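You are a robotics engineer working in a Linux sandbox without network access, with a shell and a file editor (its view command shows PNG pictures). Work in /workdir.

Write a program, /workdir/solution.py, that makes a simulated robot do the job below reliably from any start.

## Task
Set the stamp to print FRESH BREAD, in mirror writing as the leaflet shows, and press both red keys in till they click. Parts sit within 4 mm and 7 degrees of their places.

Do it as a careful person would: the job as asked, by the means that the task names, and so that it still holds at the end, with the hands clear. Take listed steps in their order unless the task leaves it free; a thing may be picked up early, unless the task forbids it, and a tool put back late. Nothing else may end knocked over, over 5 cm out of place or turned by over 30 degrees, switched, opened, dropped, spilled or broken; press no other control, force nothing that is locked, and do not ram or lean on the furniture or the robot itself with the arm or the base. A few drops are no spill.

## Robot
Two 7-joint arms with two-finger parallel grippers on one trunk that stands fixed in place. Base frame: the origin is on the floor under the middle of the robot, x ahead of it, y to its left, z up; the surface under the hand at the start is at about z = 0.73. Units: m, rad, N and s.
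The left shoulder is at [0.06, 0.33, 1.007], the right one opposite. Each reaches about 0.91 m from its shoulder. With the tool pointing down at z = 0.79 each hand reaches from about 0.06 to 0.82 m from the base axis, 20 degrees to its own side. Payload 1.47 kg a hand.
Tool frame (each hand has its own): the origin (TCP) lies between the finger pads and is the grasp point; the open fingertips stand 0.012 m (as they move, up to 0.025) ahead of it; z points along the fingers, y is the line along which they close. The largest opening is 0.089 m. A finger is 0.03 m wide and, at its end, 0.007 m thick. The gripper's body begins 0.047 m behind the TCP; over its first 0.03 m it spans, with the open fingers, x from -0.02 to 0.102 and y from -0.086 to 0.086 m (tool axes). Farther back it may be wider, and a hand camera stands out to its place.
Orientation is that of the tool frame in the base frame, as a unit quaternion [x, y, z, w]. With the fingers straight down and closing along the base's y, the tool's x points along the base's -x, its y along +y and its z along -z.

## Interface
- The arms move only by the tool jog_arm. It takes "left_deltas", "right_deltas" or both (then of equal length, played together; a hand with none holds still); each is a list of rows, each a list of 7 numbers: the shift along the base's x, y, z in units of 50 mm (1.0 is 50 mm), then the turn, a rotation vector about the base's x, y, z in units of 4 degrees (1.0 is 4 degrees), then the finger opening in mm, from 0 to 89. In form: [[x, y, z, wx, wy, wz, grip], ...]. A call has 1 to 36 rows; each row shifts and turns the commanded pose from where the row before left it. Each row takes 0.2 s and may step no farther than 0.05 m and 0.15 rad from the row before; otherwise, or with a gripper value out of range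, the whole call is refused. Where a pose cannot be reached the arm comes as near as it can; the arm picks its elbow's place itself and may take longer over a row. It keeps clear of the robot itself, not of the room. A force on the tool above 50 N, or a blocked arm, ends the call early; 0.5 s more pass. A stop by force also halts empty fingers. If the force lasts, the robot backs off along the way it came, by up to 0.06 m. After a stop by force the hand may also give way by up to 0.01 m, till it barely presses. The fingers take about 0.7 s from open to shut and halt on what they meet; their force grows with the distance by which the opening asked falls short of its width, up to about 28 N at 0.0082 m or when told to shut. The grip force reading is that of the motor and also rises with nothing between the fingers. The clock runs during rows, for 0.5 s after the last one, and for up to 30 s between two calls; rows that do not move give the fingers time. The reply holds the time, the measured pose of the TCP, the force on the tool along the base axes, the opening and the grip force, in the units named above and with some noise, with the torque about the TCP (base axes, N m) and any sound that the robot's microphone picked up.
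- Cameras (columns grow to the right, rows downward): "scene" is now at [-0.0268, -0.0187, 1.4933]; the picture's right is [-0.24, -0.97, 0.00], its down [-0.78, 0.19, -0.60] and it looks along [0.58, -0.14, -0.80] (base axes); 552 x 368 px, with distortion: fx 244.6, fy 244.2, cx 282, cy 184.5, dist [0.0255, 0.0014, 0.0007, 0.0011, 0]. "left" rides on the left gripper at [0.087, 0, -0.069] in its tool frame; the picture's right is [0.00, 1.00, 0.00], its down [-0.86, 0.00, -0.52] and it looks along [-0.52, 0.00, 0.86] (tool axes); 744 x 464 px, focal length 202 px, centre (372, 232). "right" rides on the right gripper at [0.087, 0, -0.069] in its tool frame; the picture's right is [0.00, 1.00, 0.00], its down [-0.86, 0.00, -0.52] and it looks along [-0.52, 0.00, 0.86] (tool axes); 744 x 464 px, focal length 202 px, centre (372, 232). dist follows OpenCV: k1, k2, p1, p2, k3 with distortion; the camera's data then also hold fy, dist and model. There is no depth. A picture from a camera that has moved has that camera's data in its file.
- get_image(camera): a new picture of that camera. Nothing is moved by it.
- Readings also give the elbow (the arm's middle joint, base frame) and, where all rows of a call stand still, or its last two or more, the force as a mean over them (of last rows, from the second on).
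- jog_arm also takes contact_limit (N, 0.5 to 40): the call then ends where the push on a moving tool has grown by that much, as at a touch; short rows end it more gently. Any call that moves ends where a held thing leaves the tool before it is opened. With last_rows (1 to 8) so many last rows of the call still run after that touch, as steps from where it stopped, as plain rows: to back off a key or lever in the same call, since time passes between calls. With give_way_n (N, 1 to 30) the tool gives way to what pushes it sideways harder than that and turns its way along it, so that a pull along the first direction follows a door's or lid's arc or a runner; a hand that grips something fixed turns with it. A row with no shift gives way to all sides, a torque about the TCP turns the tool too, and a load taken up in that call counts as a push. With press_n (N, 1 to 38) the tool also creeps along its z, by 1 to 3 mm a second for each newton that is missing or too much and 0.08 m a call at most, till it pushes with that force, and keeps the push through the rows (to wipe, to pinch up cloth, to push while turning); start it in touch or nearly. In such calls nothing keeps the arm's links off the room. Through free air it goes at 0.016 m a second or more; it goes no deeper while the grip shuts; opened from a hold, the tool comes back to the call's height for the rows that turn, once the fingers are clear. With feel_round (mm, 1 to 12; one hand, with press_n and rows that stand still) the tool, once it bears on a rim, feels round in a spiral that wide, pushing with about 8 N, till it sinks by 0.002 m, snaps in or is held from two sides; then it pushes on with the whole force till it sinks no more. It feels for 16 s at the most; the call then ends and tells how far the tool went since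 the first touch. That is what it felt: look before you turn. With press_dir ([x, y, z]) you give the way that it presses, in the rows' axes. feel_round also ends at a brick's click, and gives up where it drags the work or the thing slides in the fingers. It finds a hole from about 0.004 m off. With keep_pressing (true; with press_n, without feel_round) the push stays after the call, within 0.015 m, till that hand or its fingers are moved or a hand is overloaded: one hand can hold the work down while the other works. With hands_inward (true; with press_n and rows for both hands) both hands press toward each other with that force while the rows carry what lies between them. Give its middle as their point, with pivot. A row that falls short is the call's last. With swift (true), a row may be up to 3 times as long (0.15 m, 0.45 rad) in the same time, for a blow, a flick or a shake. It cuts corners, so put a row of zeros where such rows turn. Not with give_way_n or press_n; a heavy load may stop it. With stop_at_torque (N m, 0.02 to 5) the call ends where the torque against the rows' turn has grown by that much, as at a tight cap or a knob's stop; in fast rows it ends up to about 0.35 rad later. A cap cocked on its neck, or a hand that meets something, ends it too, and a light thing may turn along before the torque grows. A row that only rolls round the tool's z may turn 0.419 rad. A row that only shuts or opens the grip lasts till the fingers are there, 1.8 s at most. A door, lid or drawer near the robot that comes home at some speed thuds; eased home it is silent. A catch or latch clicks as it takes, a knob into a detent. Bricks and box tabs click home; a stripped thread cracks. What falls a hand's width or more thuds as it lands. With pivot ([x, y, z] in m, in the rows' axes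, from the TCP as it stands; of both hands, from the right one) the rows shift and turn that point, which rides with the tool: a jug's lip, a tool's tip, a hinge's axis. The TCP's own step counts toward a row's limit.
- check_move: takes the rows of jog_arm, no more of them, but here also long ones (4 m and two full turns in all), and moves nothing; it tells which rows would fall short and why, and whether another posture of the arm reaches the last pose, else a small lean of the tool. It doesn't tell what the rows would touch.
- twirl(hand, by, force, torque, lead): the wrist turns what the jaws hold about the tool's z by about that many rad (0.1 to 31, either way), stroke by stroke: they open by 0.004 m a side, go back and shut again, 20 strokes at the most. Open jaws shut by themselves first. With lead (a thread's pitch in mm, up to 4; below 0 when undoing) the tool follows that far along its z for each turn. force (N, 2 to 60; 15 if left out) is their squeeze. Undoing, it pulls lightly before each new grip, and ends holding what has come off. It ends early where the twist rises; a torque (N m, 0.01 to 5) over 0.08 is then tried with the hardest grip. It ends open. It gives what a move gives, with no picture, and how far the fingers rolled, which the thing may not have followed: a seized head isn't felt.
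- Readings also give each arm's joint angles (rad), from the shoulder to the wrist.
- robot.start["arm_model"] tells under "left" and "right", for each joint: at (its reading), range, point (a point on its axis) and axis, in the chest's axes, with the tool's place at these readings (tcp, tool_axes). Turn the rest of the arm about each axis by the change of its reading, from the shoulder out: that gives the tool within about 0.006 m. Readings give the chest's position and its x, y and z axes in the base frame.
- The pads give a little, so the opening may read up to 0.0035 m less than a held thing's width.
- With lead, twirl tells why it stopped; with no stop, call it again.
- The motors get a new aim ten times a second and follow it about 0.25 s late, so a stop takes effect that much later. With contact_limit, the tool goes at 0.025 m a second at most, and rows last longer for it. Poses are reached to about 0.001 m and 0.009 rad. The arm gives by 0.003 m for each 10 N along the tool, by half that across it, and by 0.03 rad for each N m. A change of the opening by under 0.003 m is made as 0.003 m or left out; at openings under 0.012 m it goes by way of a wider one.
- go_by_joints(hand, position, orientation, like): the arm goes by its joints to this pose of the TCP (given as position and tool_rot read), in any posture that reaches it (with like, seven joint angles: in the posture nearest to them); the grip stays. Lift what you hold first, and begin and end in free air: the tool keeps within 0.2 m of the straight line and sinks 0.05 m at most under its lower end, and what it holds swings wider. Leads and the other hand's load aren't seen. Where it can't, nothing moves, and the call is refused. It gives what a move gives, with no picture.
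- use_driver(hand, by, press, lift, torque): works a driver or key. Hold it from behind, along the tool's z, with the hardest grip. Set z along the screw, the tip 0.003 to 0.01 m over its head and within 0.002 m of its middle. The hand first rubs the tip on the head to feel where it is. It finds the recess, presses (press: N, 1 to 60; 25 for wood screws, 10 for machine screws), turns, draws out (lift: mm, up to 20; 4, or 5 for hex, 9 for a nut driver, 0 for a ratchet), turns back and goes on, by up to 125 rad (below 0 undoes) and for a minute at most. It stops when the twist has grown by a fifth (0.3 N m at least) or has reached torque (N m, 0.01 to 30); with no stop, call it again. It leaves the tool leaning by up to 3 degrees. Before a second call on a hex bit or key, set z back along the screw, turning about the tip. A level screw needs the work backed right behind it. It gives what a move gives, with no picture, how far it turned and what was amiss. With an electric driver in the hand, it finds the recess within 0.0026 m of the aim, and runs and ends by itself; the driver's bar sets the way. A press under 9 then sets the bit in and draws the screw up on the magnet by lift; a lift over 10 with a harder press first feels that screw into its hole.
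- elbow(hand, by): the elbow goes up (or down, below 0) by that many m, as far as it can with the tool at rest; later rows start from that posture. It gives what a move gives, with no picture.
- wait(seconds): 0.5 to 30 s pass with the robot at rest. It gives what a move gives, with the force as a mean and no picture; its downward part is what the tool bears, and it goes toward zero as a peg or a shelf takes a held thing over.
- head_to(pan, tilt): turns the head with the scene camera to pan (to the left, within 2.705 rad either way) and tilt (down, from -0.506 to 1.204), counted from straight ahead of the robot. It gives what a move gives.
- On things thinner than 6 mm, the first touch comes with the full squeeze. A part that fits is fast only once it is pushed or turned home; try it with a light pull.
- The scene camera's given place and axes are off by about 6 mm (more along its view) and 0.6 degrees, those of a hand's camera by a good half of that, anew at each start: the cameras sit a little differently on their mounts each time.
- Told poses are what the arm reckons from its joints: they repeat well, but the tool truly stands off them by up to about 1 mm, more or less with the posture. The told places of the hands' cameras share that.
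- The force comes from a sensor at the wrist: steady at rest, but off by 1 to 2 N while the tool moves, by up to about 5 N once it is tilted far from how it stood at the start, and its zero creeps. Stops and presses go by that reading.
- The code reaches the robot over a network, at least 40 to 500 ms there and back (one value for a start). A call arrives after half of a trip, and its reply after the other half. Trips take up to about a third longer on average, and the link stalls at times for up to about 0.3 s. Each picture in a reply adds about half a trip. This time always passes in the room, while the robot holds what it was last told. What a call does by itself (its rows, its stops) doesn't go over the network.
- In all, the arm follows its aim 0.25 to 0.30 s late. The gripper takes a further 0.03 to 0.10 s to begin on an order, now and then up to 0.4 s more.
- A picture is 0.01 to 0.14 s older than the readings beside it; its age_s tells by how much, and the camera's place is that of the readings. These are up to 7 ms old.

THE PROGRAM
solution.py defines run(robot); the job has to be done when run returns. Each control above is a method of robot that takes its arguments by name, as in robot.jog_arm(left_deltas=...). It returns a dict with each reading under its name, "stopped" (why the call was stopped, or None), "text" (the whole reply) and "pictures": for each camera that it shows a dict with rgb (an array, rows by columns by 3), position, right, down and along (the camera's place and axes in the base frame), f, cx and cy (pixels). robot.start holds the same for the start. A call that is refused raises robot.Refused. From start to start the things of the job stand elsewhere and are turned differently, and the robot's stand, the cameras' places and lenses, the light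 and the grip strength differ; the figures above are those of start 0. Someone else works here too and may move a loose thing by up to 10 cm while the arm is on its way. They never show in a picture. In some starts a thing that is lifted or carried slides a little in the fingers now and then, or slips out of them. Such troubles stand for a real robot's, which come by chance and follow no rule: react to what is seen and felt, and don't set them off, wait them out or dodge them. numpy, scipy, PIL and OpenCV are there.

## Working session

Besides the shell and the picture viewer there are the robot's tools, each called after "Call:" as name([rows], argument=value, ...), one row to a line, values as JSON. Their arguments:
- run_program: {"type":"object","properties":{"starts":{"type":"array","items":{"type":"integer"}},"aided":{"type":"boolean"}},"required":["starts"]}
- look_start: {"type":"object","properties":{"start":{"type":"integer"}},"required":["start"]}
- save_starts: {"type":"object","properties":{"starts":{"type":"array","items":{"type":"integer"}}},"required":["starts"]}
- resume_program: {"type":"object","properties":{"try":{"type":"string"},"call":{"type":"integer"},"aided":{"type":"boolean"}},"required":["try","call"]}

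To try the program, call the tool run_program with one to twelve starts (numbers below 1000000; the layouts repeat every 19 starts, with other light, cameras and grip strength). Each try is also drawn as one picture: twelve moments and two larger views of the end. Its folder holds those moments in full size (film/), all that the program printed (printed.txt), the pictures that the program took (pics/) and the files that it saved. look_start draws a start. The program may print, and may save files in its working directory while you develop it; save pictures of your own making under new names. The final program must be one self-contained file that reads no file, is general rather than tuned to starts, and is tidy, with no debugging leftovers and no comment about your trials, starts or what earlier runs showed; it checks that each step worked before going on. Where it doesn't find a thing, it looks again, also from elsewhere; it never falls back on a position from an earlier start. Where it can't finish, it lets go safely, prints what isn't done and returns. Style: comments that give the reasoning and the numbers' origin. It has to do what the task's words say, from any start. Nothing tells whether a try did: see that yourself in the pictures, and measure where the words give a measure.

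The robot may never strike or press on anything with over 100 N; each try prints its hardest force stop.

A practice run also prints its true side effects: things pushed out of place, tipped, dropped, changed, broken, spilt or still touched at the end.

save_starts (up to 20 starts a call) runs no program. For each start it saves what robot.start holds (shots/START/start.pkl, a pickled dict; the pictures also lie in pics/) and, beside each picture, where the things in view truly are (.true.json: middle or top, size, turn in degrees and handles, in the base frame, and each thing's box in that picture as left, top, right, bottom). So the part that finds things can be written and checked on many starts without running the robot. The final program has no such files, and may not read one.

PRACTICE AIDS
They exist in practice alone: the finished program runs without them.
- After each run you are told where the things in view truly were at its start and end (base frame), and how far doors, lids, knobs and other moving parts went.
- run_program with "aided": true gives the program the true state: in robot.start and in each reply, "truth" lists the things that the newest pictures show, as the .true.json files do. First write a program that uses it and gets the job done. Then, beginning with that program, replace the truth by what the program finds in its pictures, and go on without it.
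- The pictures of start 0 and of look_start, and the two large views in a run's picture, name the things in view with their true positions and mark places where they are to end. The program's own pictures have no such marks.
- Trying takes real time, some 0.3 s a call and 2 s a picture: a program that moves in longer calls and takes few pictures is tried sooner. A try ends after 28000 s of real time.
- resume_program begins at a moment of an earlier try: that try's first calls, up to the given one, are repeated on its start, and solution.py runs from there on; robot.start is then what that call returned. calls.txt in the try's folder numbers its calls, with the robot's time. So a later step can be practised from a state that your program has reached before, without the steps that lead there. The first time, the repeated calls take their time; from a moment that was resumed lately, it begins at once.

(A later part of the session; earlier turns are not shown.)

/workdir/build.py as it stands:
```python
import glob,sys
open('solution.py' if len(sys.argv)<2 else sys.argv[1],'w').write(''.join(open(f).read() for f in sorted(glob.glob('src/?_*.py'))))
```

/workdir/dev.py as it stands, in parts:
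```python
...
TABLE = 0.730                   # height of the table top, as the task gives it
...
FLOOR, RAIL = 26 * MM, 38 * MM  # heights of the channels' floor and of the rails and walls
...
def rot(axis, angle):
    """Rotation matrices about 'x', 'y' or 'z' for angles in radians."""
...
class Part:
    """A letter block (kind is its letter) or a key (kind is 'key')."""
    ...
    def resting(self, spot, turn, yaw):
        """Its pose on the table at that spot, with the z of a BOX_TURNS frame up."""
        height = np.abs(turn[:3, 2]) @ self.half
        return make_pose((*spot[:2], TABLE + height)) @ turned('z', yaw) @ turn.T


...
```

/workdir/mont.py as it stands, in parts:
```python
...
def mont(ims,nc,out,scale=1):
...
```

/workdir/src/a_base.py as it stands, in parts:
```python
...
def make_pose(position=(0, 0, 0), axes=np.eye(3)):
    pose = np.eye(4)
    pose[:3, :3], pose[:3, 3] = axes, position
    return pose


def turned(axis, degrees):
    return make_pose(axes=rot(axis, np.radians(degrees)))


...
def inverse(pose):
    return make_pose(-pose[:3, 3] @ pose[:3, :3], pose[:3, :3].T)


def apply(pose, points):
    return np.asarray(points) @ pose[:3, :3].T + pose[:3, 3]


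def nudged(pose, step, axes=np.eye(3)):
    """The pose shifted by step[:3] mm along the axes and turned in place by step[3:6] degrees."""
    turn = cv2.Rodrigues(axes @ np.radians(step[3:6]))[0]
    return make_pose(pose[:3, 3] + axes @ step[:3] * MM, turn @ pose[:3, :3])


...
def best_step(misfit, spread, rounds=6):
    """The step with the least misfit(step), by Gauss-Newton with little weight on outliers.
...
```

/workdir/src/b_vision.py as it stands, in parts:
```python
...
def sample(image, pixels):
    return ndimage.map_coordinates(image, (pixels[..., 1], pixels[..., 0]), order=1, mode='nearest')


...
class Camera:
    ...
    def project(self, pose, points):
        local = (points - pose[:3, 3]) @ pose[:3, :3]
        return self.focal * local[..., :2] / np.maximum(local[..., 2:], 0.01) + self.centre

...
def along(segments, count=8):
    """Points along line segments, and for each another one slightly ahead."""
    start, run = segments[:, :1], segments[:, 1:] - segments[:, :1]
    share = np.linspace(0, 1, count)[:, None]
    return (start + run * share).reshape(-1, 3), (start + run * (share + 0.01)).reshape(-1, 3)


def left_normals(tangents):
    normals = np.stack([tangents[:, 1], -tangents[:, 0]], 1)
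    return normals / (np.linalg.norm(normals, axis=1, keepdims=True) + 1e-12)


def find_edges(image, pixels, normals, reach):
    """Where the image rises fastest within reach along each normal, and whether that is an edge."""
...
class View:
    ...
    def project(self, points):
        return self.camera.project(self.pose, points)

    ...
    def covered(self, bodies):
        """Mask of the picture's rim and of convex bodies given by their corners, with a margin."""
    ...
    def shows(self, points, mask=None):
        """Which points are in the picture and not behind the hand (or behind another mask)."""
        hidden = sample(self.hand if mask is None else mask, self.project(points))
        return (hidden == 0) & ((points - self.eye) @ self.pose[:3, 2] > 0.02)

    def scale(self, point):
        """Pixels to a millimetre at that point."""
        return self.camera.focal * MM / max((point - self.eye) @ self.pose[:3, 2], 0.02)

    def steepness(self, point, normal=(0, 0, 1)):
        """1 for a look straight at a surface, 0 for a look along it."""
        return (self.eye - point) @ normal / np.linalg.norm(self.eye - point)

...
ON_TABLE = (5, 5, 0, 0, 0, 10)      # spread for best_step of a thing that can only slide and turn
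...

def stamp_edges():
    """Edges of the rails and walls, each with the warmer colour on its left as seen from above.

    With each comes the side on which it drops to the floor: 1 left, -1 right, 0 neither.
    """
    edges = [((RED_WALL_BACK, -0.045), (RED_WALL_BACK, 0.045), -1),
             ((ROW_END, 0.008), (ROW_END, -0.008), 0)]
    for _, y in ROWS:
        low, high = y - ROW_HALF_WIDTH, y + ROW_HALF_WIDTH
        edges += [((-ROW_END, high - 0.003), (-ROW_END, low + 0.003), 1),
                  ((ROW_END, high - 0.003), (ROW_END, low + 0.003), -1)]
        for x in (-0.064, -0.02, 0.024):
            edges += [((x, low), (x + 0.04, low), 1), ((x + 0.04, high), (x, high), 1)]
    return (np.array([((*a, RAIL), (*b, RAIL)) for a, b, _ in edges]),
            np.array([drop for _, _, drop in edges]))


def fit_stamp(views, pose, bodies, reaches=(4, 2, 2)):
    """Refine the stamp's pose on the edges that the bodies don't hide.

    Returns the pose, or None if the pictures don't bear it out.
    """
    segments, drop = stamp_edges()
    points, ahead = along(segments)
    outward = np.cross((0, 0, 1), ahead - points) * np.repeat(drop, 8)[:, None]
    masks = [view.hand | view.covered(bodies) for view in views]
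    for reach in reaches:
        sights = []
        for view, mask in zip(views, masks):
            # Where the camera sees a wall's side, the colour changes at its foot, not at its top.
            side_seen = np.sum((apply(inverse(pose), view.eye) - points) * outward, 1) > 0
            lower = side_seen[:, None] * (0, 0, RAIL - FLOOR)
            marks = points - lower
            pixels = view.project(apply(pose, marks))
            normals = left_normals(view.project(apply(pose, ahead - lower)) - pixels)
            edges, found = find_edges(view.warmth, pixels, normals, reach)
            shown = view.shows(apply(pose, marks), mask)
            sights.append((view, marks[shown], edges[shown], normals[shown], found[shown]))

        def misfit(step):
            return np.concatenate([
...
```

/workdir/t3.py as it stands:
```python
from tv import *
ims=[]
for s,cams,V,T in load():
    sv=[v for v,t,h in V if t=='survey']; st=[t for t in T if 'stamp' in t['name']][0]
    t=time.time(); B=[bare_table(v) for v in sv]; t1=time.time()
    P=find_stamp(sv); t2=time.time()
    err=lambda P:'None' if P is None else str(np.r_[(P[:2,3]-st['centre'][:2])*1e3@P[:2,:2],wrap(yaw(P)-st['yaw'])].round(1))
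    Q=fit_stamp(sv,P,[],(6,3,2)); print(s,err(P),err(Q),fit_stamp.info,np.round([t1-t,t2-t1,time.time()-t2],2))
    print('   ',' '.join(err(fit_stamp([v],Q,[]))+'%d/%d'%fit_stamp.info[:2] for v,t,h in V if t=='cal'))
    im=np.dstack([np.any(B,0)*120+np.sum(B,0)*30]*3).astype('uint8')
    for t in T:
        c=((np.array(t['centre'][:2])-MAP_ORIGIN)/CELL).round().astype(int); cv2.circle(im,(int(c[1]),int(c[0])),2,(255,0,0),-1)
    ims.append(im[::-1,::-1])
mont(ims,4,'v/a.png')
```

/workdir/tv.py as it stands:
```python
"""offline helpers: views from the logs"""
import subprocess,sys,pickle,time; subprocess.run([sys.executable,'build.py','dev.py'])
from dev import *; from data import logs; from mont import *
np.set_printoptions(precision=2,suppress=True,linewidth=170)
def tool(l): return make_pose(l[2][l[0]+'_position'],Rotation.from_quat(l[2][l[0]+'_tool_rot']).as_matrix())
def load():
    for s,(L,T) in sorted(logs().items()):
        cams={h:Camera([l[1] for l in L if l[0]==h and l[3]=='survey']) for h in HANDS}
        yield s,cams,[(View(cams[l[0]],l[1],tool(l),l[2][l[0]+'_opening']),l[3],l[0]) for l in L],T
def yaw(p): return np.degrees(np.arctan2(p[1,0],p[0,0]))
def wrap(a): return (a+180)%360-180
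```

View /workdir/v/a.png

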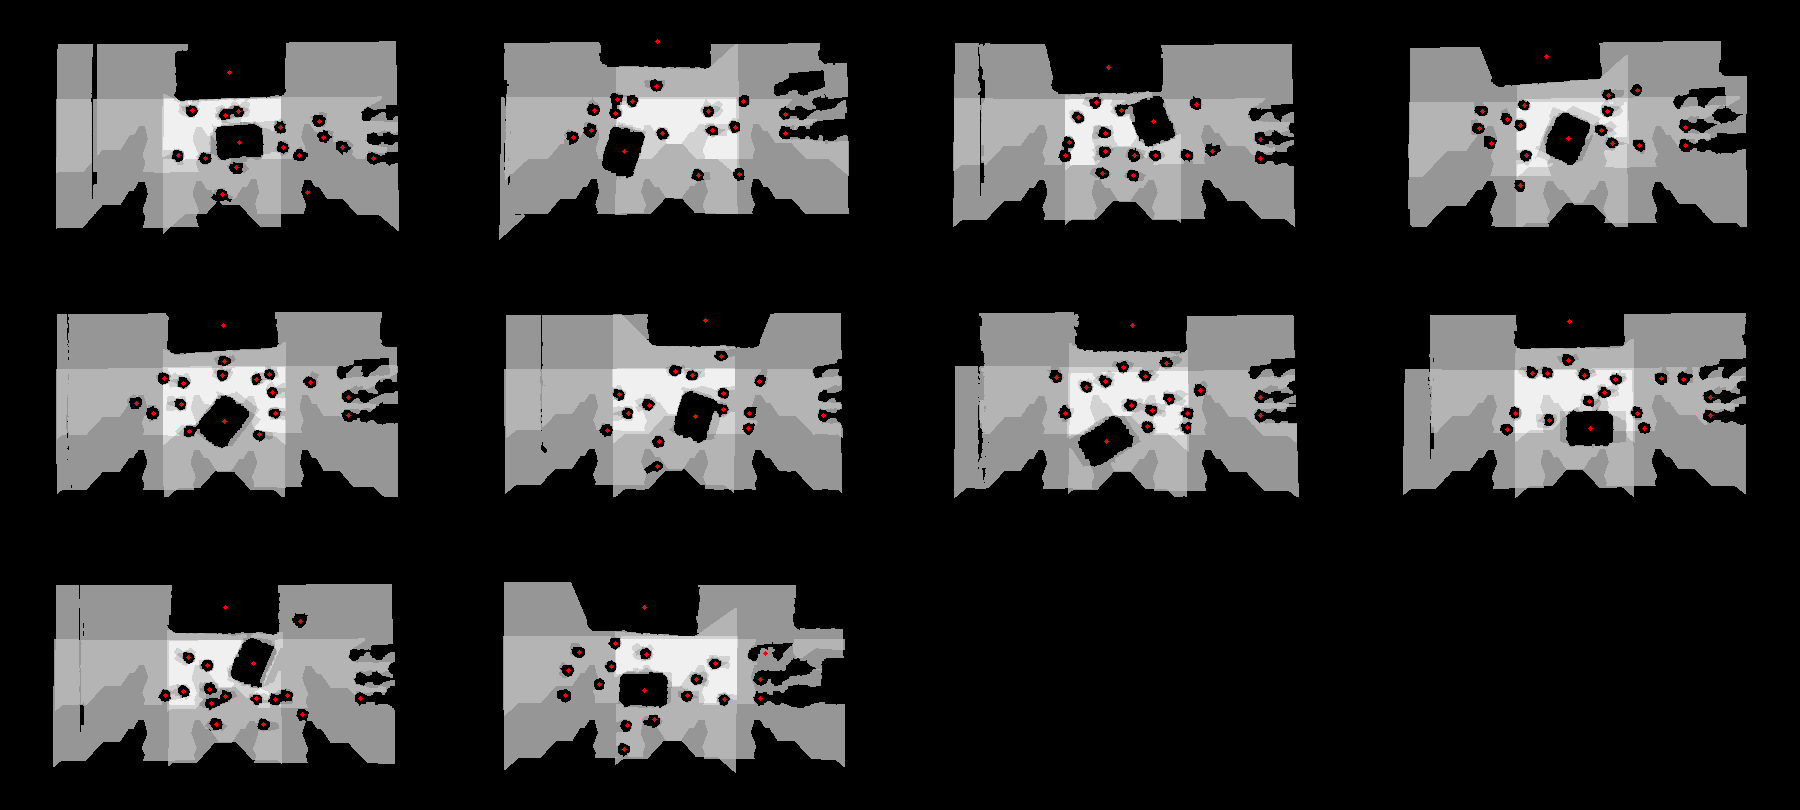

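```bash
cd /workdir; cat > t4.py <<'E'
from tv import *
ims=[]
for s,cams,V,T in load():
    if s not in (4,13): continue
    st=[t for t in T if 'stamp' in t['name']][0]; P=make_pose((*st['centre'][:2],TABLE))@turned('z',st['yaw'])
    cal=[v for v,t,h in V if t=='cal']
    for v in (cal[0],cal[1]) if s==4 else (cal[2],):
        c=v.project(apply(P,[0,0,RAIL])); x0,y0=(c-[125,125]).astype(int); Z=2
        seg,drop=stamp_edges()
        for f in (gam(v.rgb.clip(0,255)),np.clip(v.warmth*3+80,0,255),np.clip(v.warmth/(v.rgb.sum(2)+15)*600+60,0,255)):
            im=cv2.resize(f[y0:y0+230,x0:x0+250].astype('uint8'),None,fx=Z,fy=Z,interpolation=cv2.INTER_CUBIC)
            if im.ndim==2: im=cv2.cvtColor(im,cv2.COLOR_GRAY2RGB)
            points,ahead=along(seg); outward=np.cross((0,0,1),ahead-points)*np.repeat(drop,8)[:,None]
            ss=np.sum((apply(inverse(P),v.eye)-points)*outward,1)>0
            for p,k in zip((v.project(apply(P,points-ss[:,None]*(0,0,RAIL-FLOOR)))+.5-[x0,y0])*Z,ss): cv2.circle(im,tuple(p.astype(int)),1,(0,255,0) if k else (255,255,0),-1)
            ims.append(im)
mont(ims,3,'v/a.png')
E
python3 t4.py
```

```text
(no output)
```

View /workdir/v/a.png

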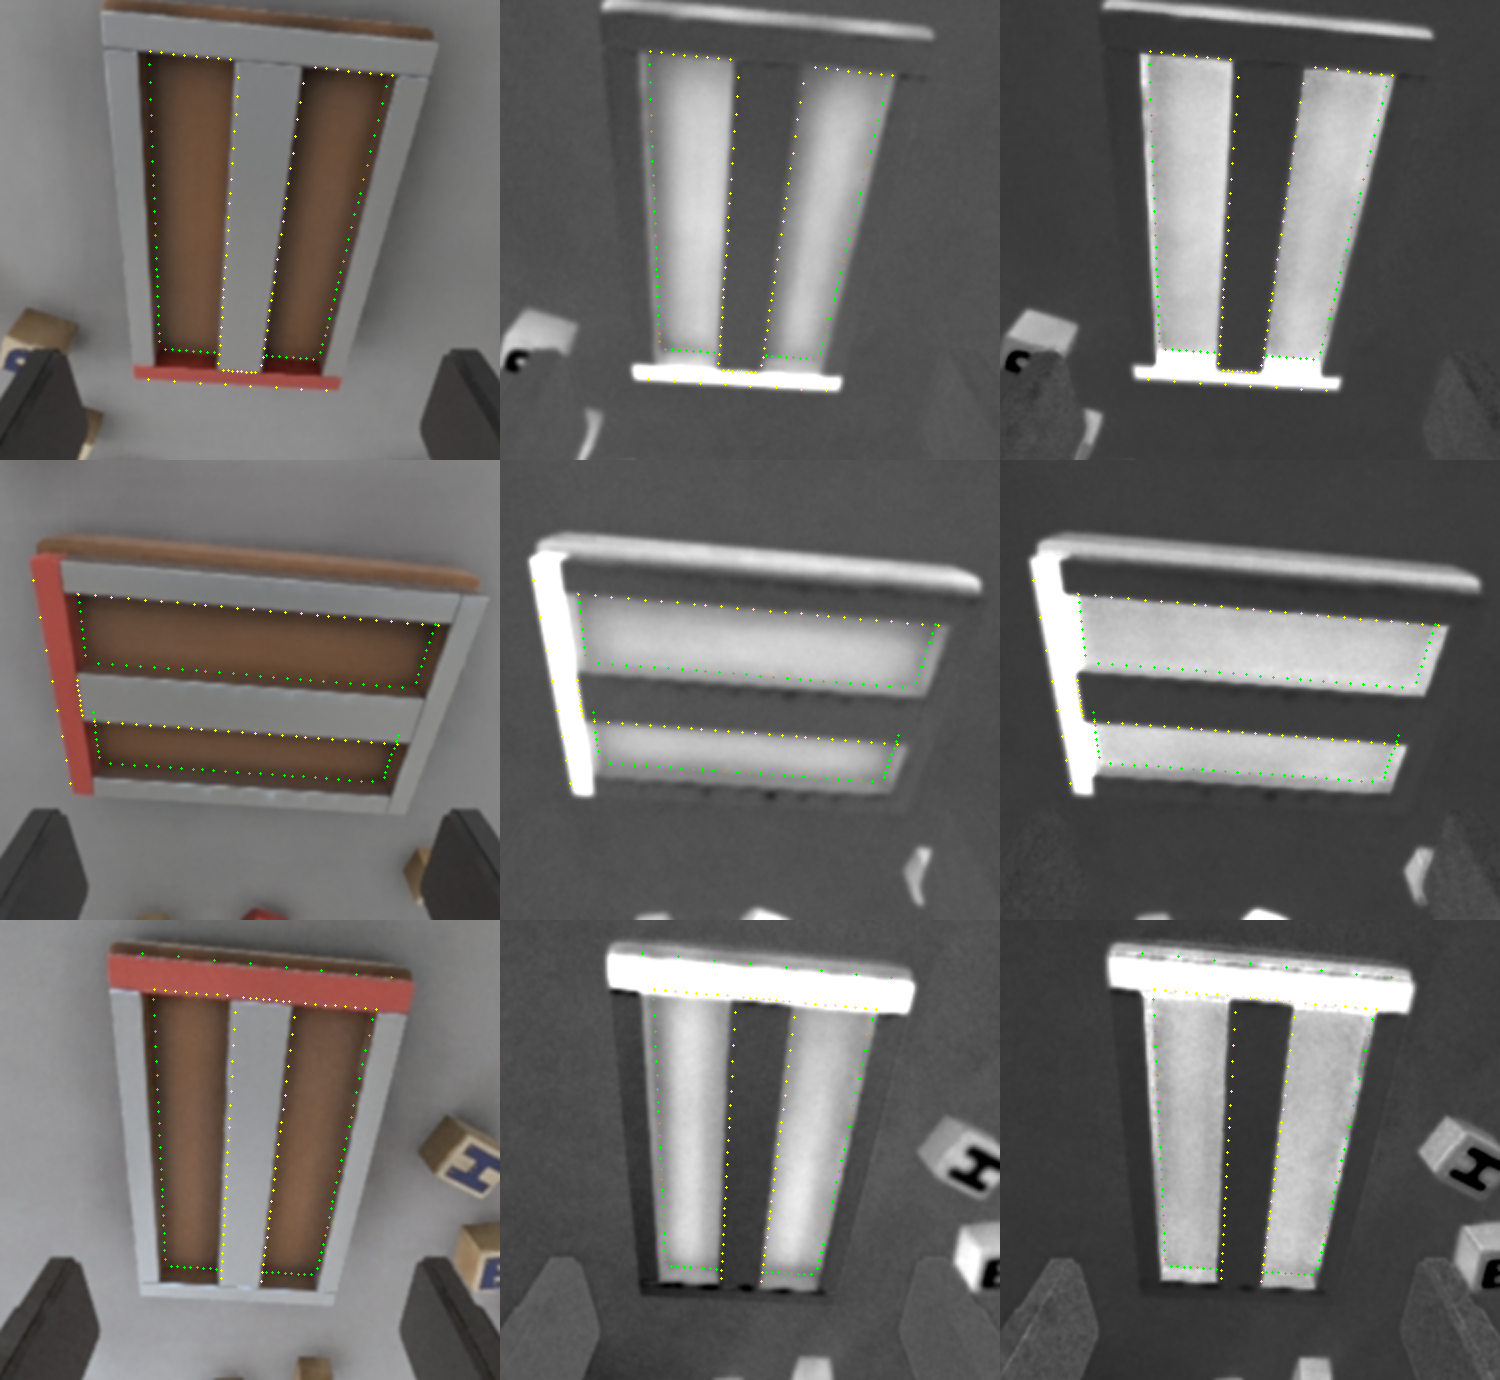

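```bash
cd /workdir; python3 - <<'E'
s=open('src/b_vision.py').read()
a=s.index("def stamp_edges():")
s=s[:a]+'''def stamp_edges():
    """Edges of the grey rails' top faces, each with the grey on its left as seen from above."""
    edges = [((ROW_END, y - 0.003), (ROW_END, y + 0.003)) for y in (-0.047, 0, 0.047)]
    for _, y in ROWS:
        low, high = y - ROW_HALF_WIDTH, y + ROW_HALF_WIDTH
        edges.append(((-ROW_END, low + 0.003), (-ROW_END, high - 0.003)))
        for x in (-0.064, -0.02, 0.024):
            edges += [((x + 0.04, low), (x, low)), ((x, high), (x + 0.04, high))]
    return np.array([((*a, RAIL), (*b, RAIL)) for a, b in edges])


def fit_stamp(views, pose, bodies, reaches=(4, 2, 2)):
    """Refine the stamp's pose on the edges that the bodies don't hide.

    Returns the pose, or None if the pictures don't bear it out.
    """
    points, ahead = along(stamp_edges())
    masks = [view.hand | view.covered(bodies) for view in views]
    for reach in reaches:
        sights, expected = [], 0
        for view, mask in zip(views, masks):
            pixels = view.project(apply(pose, points))
            normals = left_normals(view.project(apply(pose, ahead)) - pixels)
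            # Grey is far brighter in blue than the brown floor and the red wall are.
            edges, found = find_edges(view.rgb[..., 2], pixels, normals, reach)
            shown = view.shows(apply(pose, points), mask)
            expected += shown.sum()
            sights.append((view, points[shown & found], edges[shown & found], normals[shown & found]))

        def misfit(step):
            return np.concatenate([
                np.sum((view.project(apply(nudged(pose, step), marks)) - edges) * normals, 1)
                for view, marks, edges, normals in sights]) / 0.4

        step = best_step(misfit, (1, 1, 0, 0, 0, 0.5), rounds=4)
        agreeing = np.sum(np.abs(misfit(step)) < 3)
        pose = nudged(pose, step)
    fit_stamp.info = (int(agreeing), int(expected), round(float(np.median(np.abs(misfit(step*0)))*.4),2))
    return pose if agreeing >= max(12, 0.5 * expected) else None
'''
open('src/b_vision.py','w').write(s)
E
python3 t3.py
```

```text
0 [-2.  -0.9 -1. ] [ 0.1 -0.2 -0.2] (419, 419, 0.25) [0.31 1.4  0.03]
    [ 0.1  0.2 -0.2]136/136 [-0.3  0.8 -0.2]136/136 [-0.2  0.4 -0.1]136/136 [ 0.1  0.1 -0.2]136/136 [-1.2  0.6 -0.7]136/136 [-1.3  0.3 -0.2]136/136 [-0.8  0.2 -0.1]136/136 [-0.6  0.3 -0.1]136/136
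1 [-0.6 -1.3 -2. ] [-0.9 -0.5 -0.4] (242, 249, 0.25) [0.28 1.31 0.03]
    [-0.1 -0.7 -0.2]136/136 [-0.2 -0.4 -0.3]136/136 [-0.5 -0.7 -0.2]136/136 [-0.  -0.6 -0.3]136/136
2 [-0.3 -0.9 -0. ] [ 0.7 -0.6  0.4] (370, 417, 0.39) [0.28 1.33 0.03]
    [ 0.  -0.   0.7]136/136 [-0.2 -0.1  0.6]136/136 [-0.  -0.9  0.6]136/136 [ 0.3 -0.4  0.7]136/136
4 [-2.3 -2.1  0. ] [-0.5 -1.   0.4] (467, 469, 0.38) [0.27 1.32 0.03]
    [-0.2 -0.8  0.4]136/136 [-0.3 -0.8  0.3]136/136 [-0.2 -0.8  0.3]136/136 [-0.1 -0.4  0.3]136/136 [ 0.4 -0.1  0.5]136/136 [ 0.  -0.4  0.4]136/136 [-0.1 -0.4  0.6]136/136 [ 0.5 -0.3  0.5]136/136
5 [-1.4  0.1 -2. ] [-1.6 -0.5 -0.1] (306, 371, 0.39) [0.28 1.35 0.02]
    [ 0.1 -0.6 -0.2]136/136 [-1.4 -0.  -0.2]136/136 [-1.  -0.1 -0. ]136/136 [-0.7 -0.6  0. ]136/136 [-0.4 -0.2  0.5]135/136 [-0.2  0.4  0. ]136/136 [-0.3  0.   0.5]136/136 [-0.4  0.3  0.2]136/136
6 [0.7 1.2 1. ] [-0.1  0.4  0.4] (306, 387, 0.65) [0.29 1.35 0.03]
    [-1.1  0.7  0.5]136/136 [-0.3  0.4  0.5]136/136 [-0.9  0.6  0.5]135/136 [-0.   0.2  0.5]136/136 [-0.4  0.3  0.4]136/136 [-0.7 -0.1  0.3]136/136 [-0.8  0.   0.3]136/136 [-0.  -0.   0.3]136/136
8 [-3.6  0.   1. ] [-1.2  0.7  0.2] (242, 250, 0.63) [0.28 1.29 0.02]
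    [-0.9 -1.2  0.3]136/136 [-1.3 -0.5  0.3]136/136 [-1.8 -0.8  0.2]136/136 [-1.7 -1.2  0.3]136/136 [-0.6 -0.1  0.3]136/136 [-0.9 -0.4  0.3]136/136 [-0.5 -0.2  0.3]136/136 [-0.9  0.1  0.4]136/136
13 [ 3.  -0.1  2. ] [0.7 0.5 0. ] (284, 299, 0.51) [0.27 1.31 0.02]
    [-0.4  1.8  0.2]136/136 [-0.4  1.5  0.2]133/136 [-0.8  1.5  0.3]136/136 [-1.   1.3  0.3]136/136 [ 0.1 -0.3  0.2]136/136 [ 0.  -0.9  0.1]128/136 [ 0.3 -0.3  0. ]123/136 [ 0.   0.6 -0. ]126/136
15 [ 0.1  2.2 -1. ] [ 0.   0.9 -0.2] (435, 435, 0.37) [0.29 1.3  0.02]
    [-0.5 -0.  -0.1]136/136 [-0.6  0.  -0.3]136/136 [-0.1 -0.2 -0.1]136/136 [-0.4  0.3 -0.2]136/136
17 [ 1.1 -2.  -1. ] [-0.6 -0.4  0.2] (366, 370, 0.38) [0.27 1.22 0.02]
    [-0.5  0.   0.1]136/136 [-0.7 -0.4 -0. ]136/136 [-0.4 -0.2  0. ]134/136 [-0.4  0.   0.1]136/136 [-0.6  0.4  0.2]136/136 [-0.9  0.1  0.2]136/136 [-0.8 -0.   0.2]136/136 [-0.4  0.2  0.2]136/136
```

```bash
cd /workdir; cat >> src/b_vision.py <<'E'


# ---------------------------------------------------------------------------------------------
# Finding keys
# ---------------------------------------------------------------------------------------------
BEARINGS = rot('z', np.radians(np.arange(0, 360, 15)))[:, :2, 0]


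def outline(view, feature, point):
    """How far the patch of feature > 0 at that point extends along each of the BEARINGS.

    Returns the extents and which of them the hand doesn't cut short, or None if there is no patch.
    """
    radius, zoom = int(40 * view.scale(point)) + 4, 3
    ticks = np.arange(-radius, radius, 1 / zoom)
    pixels = view.project(point) + np.dstack(np.meshgrid(ticks, ticks))
    labels, _ = ndimage.label(sample(feature, pixels) > 0)
    core = labels[np.linalg.norm(pixels - view.project(point), axis=2) < radius / 4]
    if np.mean(core > 0) < 0.25:
        return None
    patch = labels == np.bincount(core[core > 0]).argmax()
    rim = pixels[patch & ~ndimage.binary_erosion(patch)]
    extents = rim @ BEARINGS.T
    return extents.max(0), sample(view.hand, rim[extents.argmax(0)]) == 0


def fit_outline(outlines, part, spread=ON_TABLE, axes=np.eye(3)):
    """Refine a convex part's pose on (view, extents, usable) outlines: (misfit in pixels, pose)."""
    def misfit(step):
        # The seventh number is how much blur has swollen the patches.
        points = apply(nudged(part.pose, step, axes), part.corners)
        return np.concatenate([((view.project(points) @ BEARINGS.T).max(0) + step[6] - extents)[usable]
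                               for view, extents, usable in outlines]) / 0.5

    step = best_step(misfit, (*spread, 0.5))
    return np.mean(np.minimum(np.abs(misfit(step)) * 0.5, 3)), nudged(part.pose, step, axes)


def red_outlines(views, point):
    views = [view for view in views if view.shows(point[None])[0] and view.steepness(point) > 0.4]
    found = [(view, outline(view, view.redness - 0.14, point)) for view in views]
    return [(view, *seen) for view, seen in found if seen is not None and seen[1].mean() > 0.3]


def read_key(views, middle):
    """Try a key in every way that it can rest at that spot.  Returns (misfit, Part), best first."""
    outlines = red_outlines(views, middle)
    if not outlines:
        return []
    fits = []
    # On its side, on its nose, on its head, on one end.
    for turn in (turned('y', 90), np.eye(4), turned('y', 180), turned('x', 90)):
        for yaw in range(0, 180 if abs(turn[2, 2]) > 0.5 else 360, 45):
            key = Part('key', None)
            key.pose = key.resting(middle, turn, yaw)
            misfit, key.pose = fit_outline(outlines, key, (8, 8, 0, 0, 0, 30))
            fits.append((misfit, key))
    return sorted(fits, key=lambda fit: fit[0])
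E
cat > t5.py <<'E'
from tv import *
import dev
def show(fits,t):
    m,k=fits[0]; nose=-k.pose[:3,2]; rival=next(f for f in fits if f[1].pose[:3,2]@k.pose[:3,2]<.7 or abs(f[1].pose[:3,0]@k.pose[:3,0])<.7)
    return '%.2f/%.2f d%.1f %s%.0f'%(m,rival[0],np.linalg.norm(k.pose[:2,3]-t['centre'][:2])*1e3,'' if abs(k.pose[2,0])>.9 else 'REST ',wrap(np.degrees(np.arctan2(nose[1],nose[0]))-t['yaw']))
A=list(load()); pickle.dump([(s,[(v.tool,t) for v,t,h in V]) for s,c,V,T in A],open('/tmp/x.pkl','wb'))
for s,cams,V,T in A:
    sv=[v for v,t,h in V if t=='survey']
    for t in T:
        if 'key' not in t['name']: continue
        c=np.array(t['centre'])+[.002,-.002,0]; t0=time.time(); hv=[v for v,tag,h in V if tag==t]
        print(s,len(red_outlines(sv,c)),'survey',show(read_key(sv,c),t),'| hover',show(read_key(hv,c),t) if hv else '','| both',show(read_key(sv+hv,c),t),round(time.time()-t0,1))
# shape fit
O=[]
for s,cams,V,T in A:
    for t in T:
        if 'key' in t['name']:
            vs=[v for v,tag,h in V if tag==t or tag=='cal']; c=np.array(t['centre']); o=[o for o in red_outlines(vs,c) if o[0].scale(c)>1.1 and o[2].all()]
            k=Part('key',None); k.pose=k.resting(c,turned('y',90),t['yaw']+180); 
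            if -k.pose[:2,2]@[np.cos(np.radians(t['yaw'])),np.sin(np.radians(t['yaw']))]<0: k.pose=k.resting(c,turned('y',90),t['yaw'])
            O+=[([x],k.pose) for x in o]
for sh in (-1,-3,-5):
    r=[]
    for nw in (3,4,4.5,5,6):
        dev.KEY_PROFILE=((8,12),(8,sh),(nw,-12)); r.append(np.mean([fit_outline(o,Part('key',p))[0] for o,p in O]))
    print(sh,np.array(r)*100,len(O))
E
python3 t5.py
```

```text
Traceback (most recent call last):
  File "/workdir/t5.py", line 12, in <module>
    print(s,len(red_outlines(sv,c)),'survey',show(read_key(sv,c),t),'| hover',show(read_key(hv,c),t) if hv else '','| both',show(read_key(sv+hv,c),t),round(time.time()-t0,1))
                                             ~~~~^^^^^^^^^^^^^^^^^^
  File "/workdir/t5.py", line 4, in show
    m,k=fits[0]; nose=-k.pose[:3,2]; rival=next(f for f in fits if f[1].pose[:3,2]@k.pose[:3,2]<.7 or abs(f[1].pose[:3,0]@k.pose[:3,0])<.7)
        ~~~~^^^
IndexError: list index out of range
```

```bash
cd /workdir && ls && cat src/a_base.py
```

```text
build.py
cam.py
collect.py
data.py
dev.py
fing.pkl
fing.py
fing2.py
fing3.pkl
fing3.py
fit0.py
fit1.py
gl0.py
gl1.py
gl2.py
glyph.pkl
he.pkl
he0.npy
head.py
ik.py
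kin.py
mont.py
pics
room.py
runs
shots
solution.py
src
start0
t1.py
t2.py
t3.py
t4.py
t5.py
truth_all.txt
tv.py
v
"""Set the word stamp to print FRESH BREAD and lock both rows with the red keys.

The hand cameras find the stamp, the letter blocks and the keys.  Each part is then carried to its
slot in the leaflet's order.  A part that no hand can take straight to its slot (too far, boxed in,
or lying on its side like the keys) is first set down, or stood up, on a free spot of the table.

Lengths are in metres, angles in degrees (joint angles in radians); a pose is a 4 x 4 matrix.
"""
import itertools

import cv2
import numpy as np
from scipy import ndimage
from scipy.spatial.transform import Rotation

MM = 1e-3
HANDS = ('left', 'right')
TABLE = 0.730                   # height of the table top, as the task gives it

# ---------------------------------------------------------------------------------------------
# The kit, measured in close pictures
# ---------------------------------------------------------------------------------------------
# The stamp's frame lies on the table under its middle, with x toward the red wall.
STAMP_HALF = np.array([83, 56, 19]) * MM
FLOOR, RAIL = 26 * MM, 38 * MM  # heights of the channels' floor and of the rails and walls
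ROW_END = 68.9 * MM             # the channels run from -ROW_END to the red wall at +ROW_END
ROW_HALF_WIDTH = 15.5 * MM
RED_WALL_BACK = 78.7 * MM
FRAME_HALF_WIDTH = 52 * MM
# The leaflet's view from above has the red wall on the right and FRESH in the upper row.  Each
# word starts at the key and runs leftward, and the letters stand upright toward +y.
ROWS = (('FRESH', 26 * MM), ('BREAD', -26 * MM))
SPARE_LETTERS = 'NP'

# A part's frame lies in its middle, with the axes that it has once it sits in the stamp.
BLOCK_HALF = np.array([12, 15, 13.5]) * MM
KEY_HALF = np.array([8, 14.5, 12]) * MM
KEY_PROFILE = ((8, 12), (8, -3), (4.5, -12))        # half thickness and height, mm: a tapered nose
RELIEF = 1.5 * MM                                   # the letters stand this far out of the block
# Outlines of the mirrored letters from above, as x,y in tenths of a millimetre; holes follow '/'.
LETTERS = {
    'A': '-27,110 27,110 87,-110 40,-110 28,-80 -28,-80 -40,-110 -87,-110 / 0,33 16,-32 -16,-32',
    'B': '90,110 -45,110 -70,101 -83,82 -85,52 -76,25 -58,6 -82,-14 -90,-50 -85,-84 -68,-103 '
         '-44,-110 90,-110 / 28,67 -16,67 -26,46 -16,23 28,23 / '
         '28,-21 -18,-21 -29,-43 -18,-64 28,-64',
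    'D': '92,110 0,110 -40,104 -70,83 -88,45 -92,0 -88,-45 -70,-83 -40,-104 0,-110 92,-110 / '
         '26,62 0,62 -20,48 -27,0 -20,-48 0,-62 26,-62',
    'E': '90,110 -88,110 -88,64 20,64 20,24 -73,24 -73,-21 20,-21 20,-64 -90,-64 -90,-110 90,-110',
    'F': '91,110 -91,110 -91,63 18,63 18,16 -75,16 -75,-29 20,-29 20,-110 91,-110',
    'H': '92,110 35,110 35,29 -35,29 -35,110 -92,110 -92,-110 -35,-110 -35,-25 35,-25 35,-110 '
         '92,-110',
    'N': '92,110 40,110 -40,15 -40,110 -92,110 -92,-110 -40,-110 40,-15 40,-110 92,-110',
    'P': '94,110 -35,110 -66,100 -86,76 -94,40 -86,0 -68,-26 -42,-37 26,-38 26,-110 94,-110 / '
         '21,60 -3,60 -19,36 -3,10 21,10',
    'R': '88,110 -35,110 -65,101 -82,80 -87,45 -78,6 -55,-22 -88,-110 -30,-110 8,-35 30,-35 '
         '30,-110 88,-110 / 26,62 -10,62 -24,41 -10,19 26,19',
    'S': '0,112 -45,104 -72,85 -84,48 -36,43 -20,62 5,65 20,54 12,40 -55,18 -82,-10 -90,-45 '
         '-78,-84 -50,-105 0,-112 50,-104 78,-82 91,-40 38,-36 18,-61 -12,-63 -26,-50 -14,-33 '
         '50,-14 78,10 88,52 78,84 50,104',
}


# ---------------------------------------------------------------------------------------------
# Geometry
# ---------------------------------------------------------------------------------------------
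def rot(axis, angle):
    """Rotation matrices about 'x', 'y' or 'z' for angles in radians."""
    angle = np.asarray(angle, float)
    i, j = {'x': (1, 2), 'y': (2, 0), 'z': (0, 1)}[axis]
    matrix = np.zeros(angle.shape + (3, 3))
    matrix[..., 3 - i - j, 3 - i - j] = 1
    matrix[..., i, i] = matrix[..., j, j] = np.cos(angle)
    matrix[..., j, i] = np.sin(angle)
    matrix[..., i, j] = -np.sin(angle)
    return matrix


def make_pose(position=(0, 0, 0), axes=np.eye(3)):
    pose = np.eye(4)
    pose[:3, :3], pose[:3, 3] = axes, position
    return pose


def turned(axis, degrees):
    return make_pose(axes=rot(axis, np.radians(degrees)))


def raised(pose, height):
    return make_pose((0, 0, height)) @ pose


def inverse(pose):
    return make_pose(-pose[:3, 3] @ pose[:3, :3], pose[:3, :3].T)


def apply(pose, points):
    return np.asarray(points) @ pose[:3, :3].T + pose[:3, 3]


def nudged(pose, step, axes=np.eye(3)):
    """The pose shifted by step[:3] mm along the axes and turned in place by step[3:6] degrees."""
    turn = cv2.Rodrigues(axes @ np.radians(step[3:6]))[0]
    return make_pose(pose[:3, 3] + axes @ step[:3] * MM, turn @ pose[:3, :3])


def distance(a, b):
    return np.linalg.norm(a[:3, 3] - b[:3, 3])


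def angle_between(a, b):
    return np.degrees(np.arccos(np.clip((np.sum(a[:3, :3] * b[:3, :3]) - 1) / 2, -1, 1)))


def corners(low, high):
    return np.array(list(itertools.product(*zip(low, high))))


def skin(low, high, spacing):
    """Points all over the surface of a box."""
    ticks = [np.linspace(a, b, int(np.ceil((b - a) / spacing)) + 1) for a, b in zip(low, high)]
    points = np.array(list(itertools.product(*ticks)))
    return points[(np.isclose(points, low) | np.isclose(points, high)).any(1)]


def box_distance(points, pose, half):
    """How far points are outside a box; zero inside."""
    outside = np.maximum(np.abs((points - pose[:3, 3]) @ pose[:3, :3]) - half, 0)
    return np.linalg.norm(outside, axis=-1)


def best_step(misfit, spread, rounds=6):
    """The step with the least misfit(step), by Gauss-Newton with little weight on outliers.

    The misfits come in units of their noise; spread is the likely size of each number of the
    step, and 0 holds that number still.
    """
    spread = np.asarray(spread, float)
    free, step = np.flatnonzero(spread), np.zeros(len(spread))
    prior = spread[free] ** -2
    for _ in range(rounds):
        miss = misfit(step)
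        slope = np.stack([(misfit(step + 0.1 * unit) - miss) / 0.1
                          for unit in np.eye(len(step))[free]])
        weighted = slope / np.sqrt(1 + miss ** 2)
        step[free] -= np.linalg.solve(weighted @ slope.T + np.diag(prior),
                                      weighted @ miss + prior * step[free])
    return step


# The 24 ways to relabel the axes of a box.
BOX_TURNS = [make_pose(axes=np.round(axes)) for axes in Rotation.create_group('O').as_matrix()]


class Part:
    """A letter block (kind is its letter) or a key (kind is 'key')."""

    def __init__(self, kind, pose):
        self.kind, self.pose = kind, pose
        self.half = KEY_HALF if kind == 'key' else BLOCK_HALF
        self.seated = False
        if kind == 'key':
            self.corners = np.array([(sx * x * MM, sy * KEY_HALF[1], z * MM) for x, z in KEY_PROFILE
                                     for sx in (1, -1) for sy in (1, -1)])
        else:
            self.corners = corners(-self.half, self.half)

    def resting(self, spot, turn, yaw):
        """Its pose on the table at that spot, with the z of a BOX_TURNS frame up."""
        height = np.abs(turn[:3, 2]) @ self.half
        return make_pose((*spot[:2], TABLE + height)) @ turned('z', yaw) @ turn.T


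# ---------------------------------------------------------------------------------------------
# The hand's shape
# ---------------------------------------------------------------------------------------------
FINGER_HALF_WIDTH = 15 * MM


def fingertip(opening):
    """How far the fingertips stand ahead of the TCP; found by touching the table."""
    return np.interp(opening / MM, (0, 24, 30, 36, 45, 60, 89),
                     (25.1, 25.5, 25.5, 24.8, 24.0, 21.5, 12.6)) * MM


def finger_boxes(opening):
    """Pads, shanks, knuckles and linkage as boxes (low, high) in the tool frame."""
    gap, tip = opening / 2 / MM, fingertip(opening) / MM
    boxes = [((-25, -55 - 0.7 * gap, -77), (25, 55 + 0.7 * gap, -47))]
    for inner, outer, back, front in ((gap, gap + 7, tip - 18, tip),
                                      (gap, gap + 13, tip - 42, tip - 18),
                                      (gap - 8, gap + 33, -47, tip - 38)):
        boxes += [((-15, inner, back), (15, outer, front)),
                  ((-15, -outer, back), (15, -inner, front))]
    return np.array(boxes) * MM


# The gripper's housing with the wrist, and the camera on its bracket; a little oversize.
BODY_BOXES = np.array([((-42, -58, -260), (42, 58, -65)), ((25, -45, -125), (105, 45, -55))]) * MM
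```

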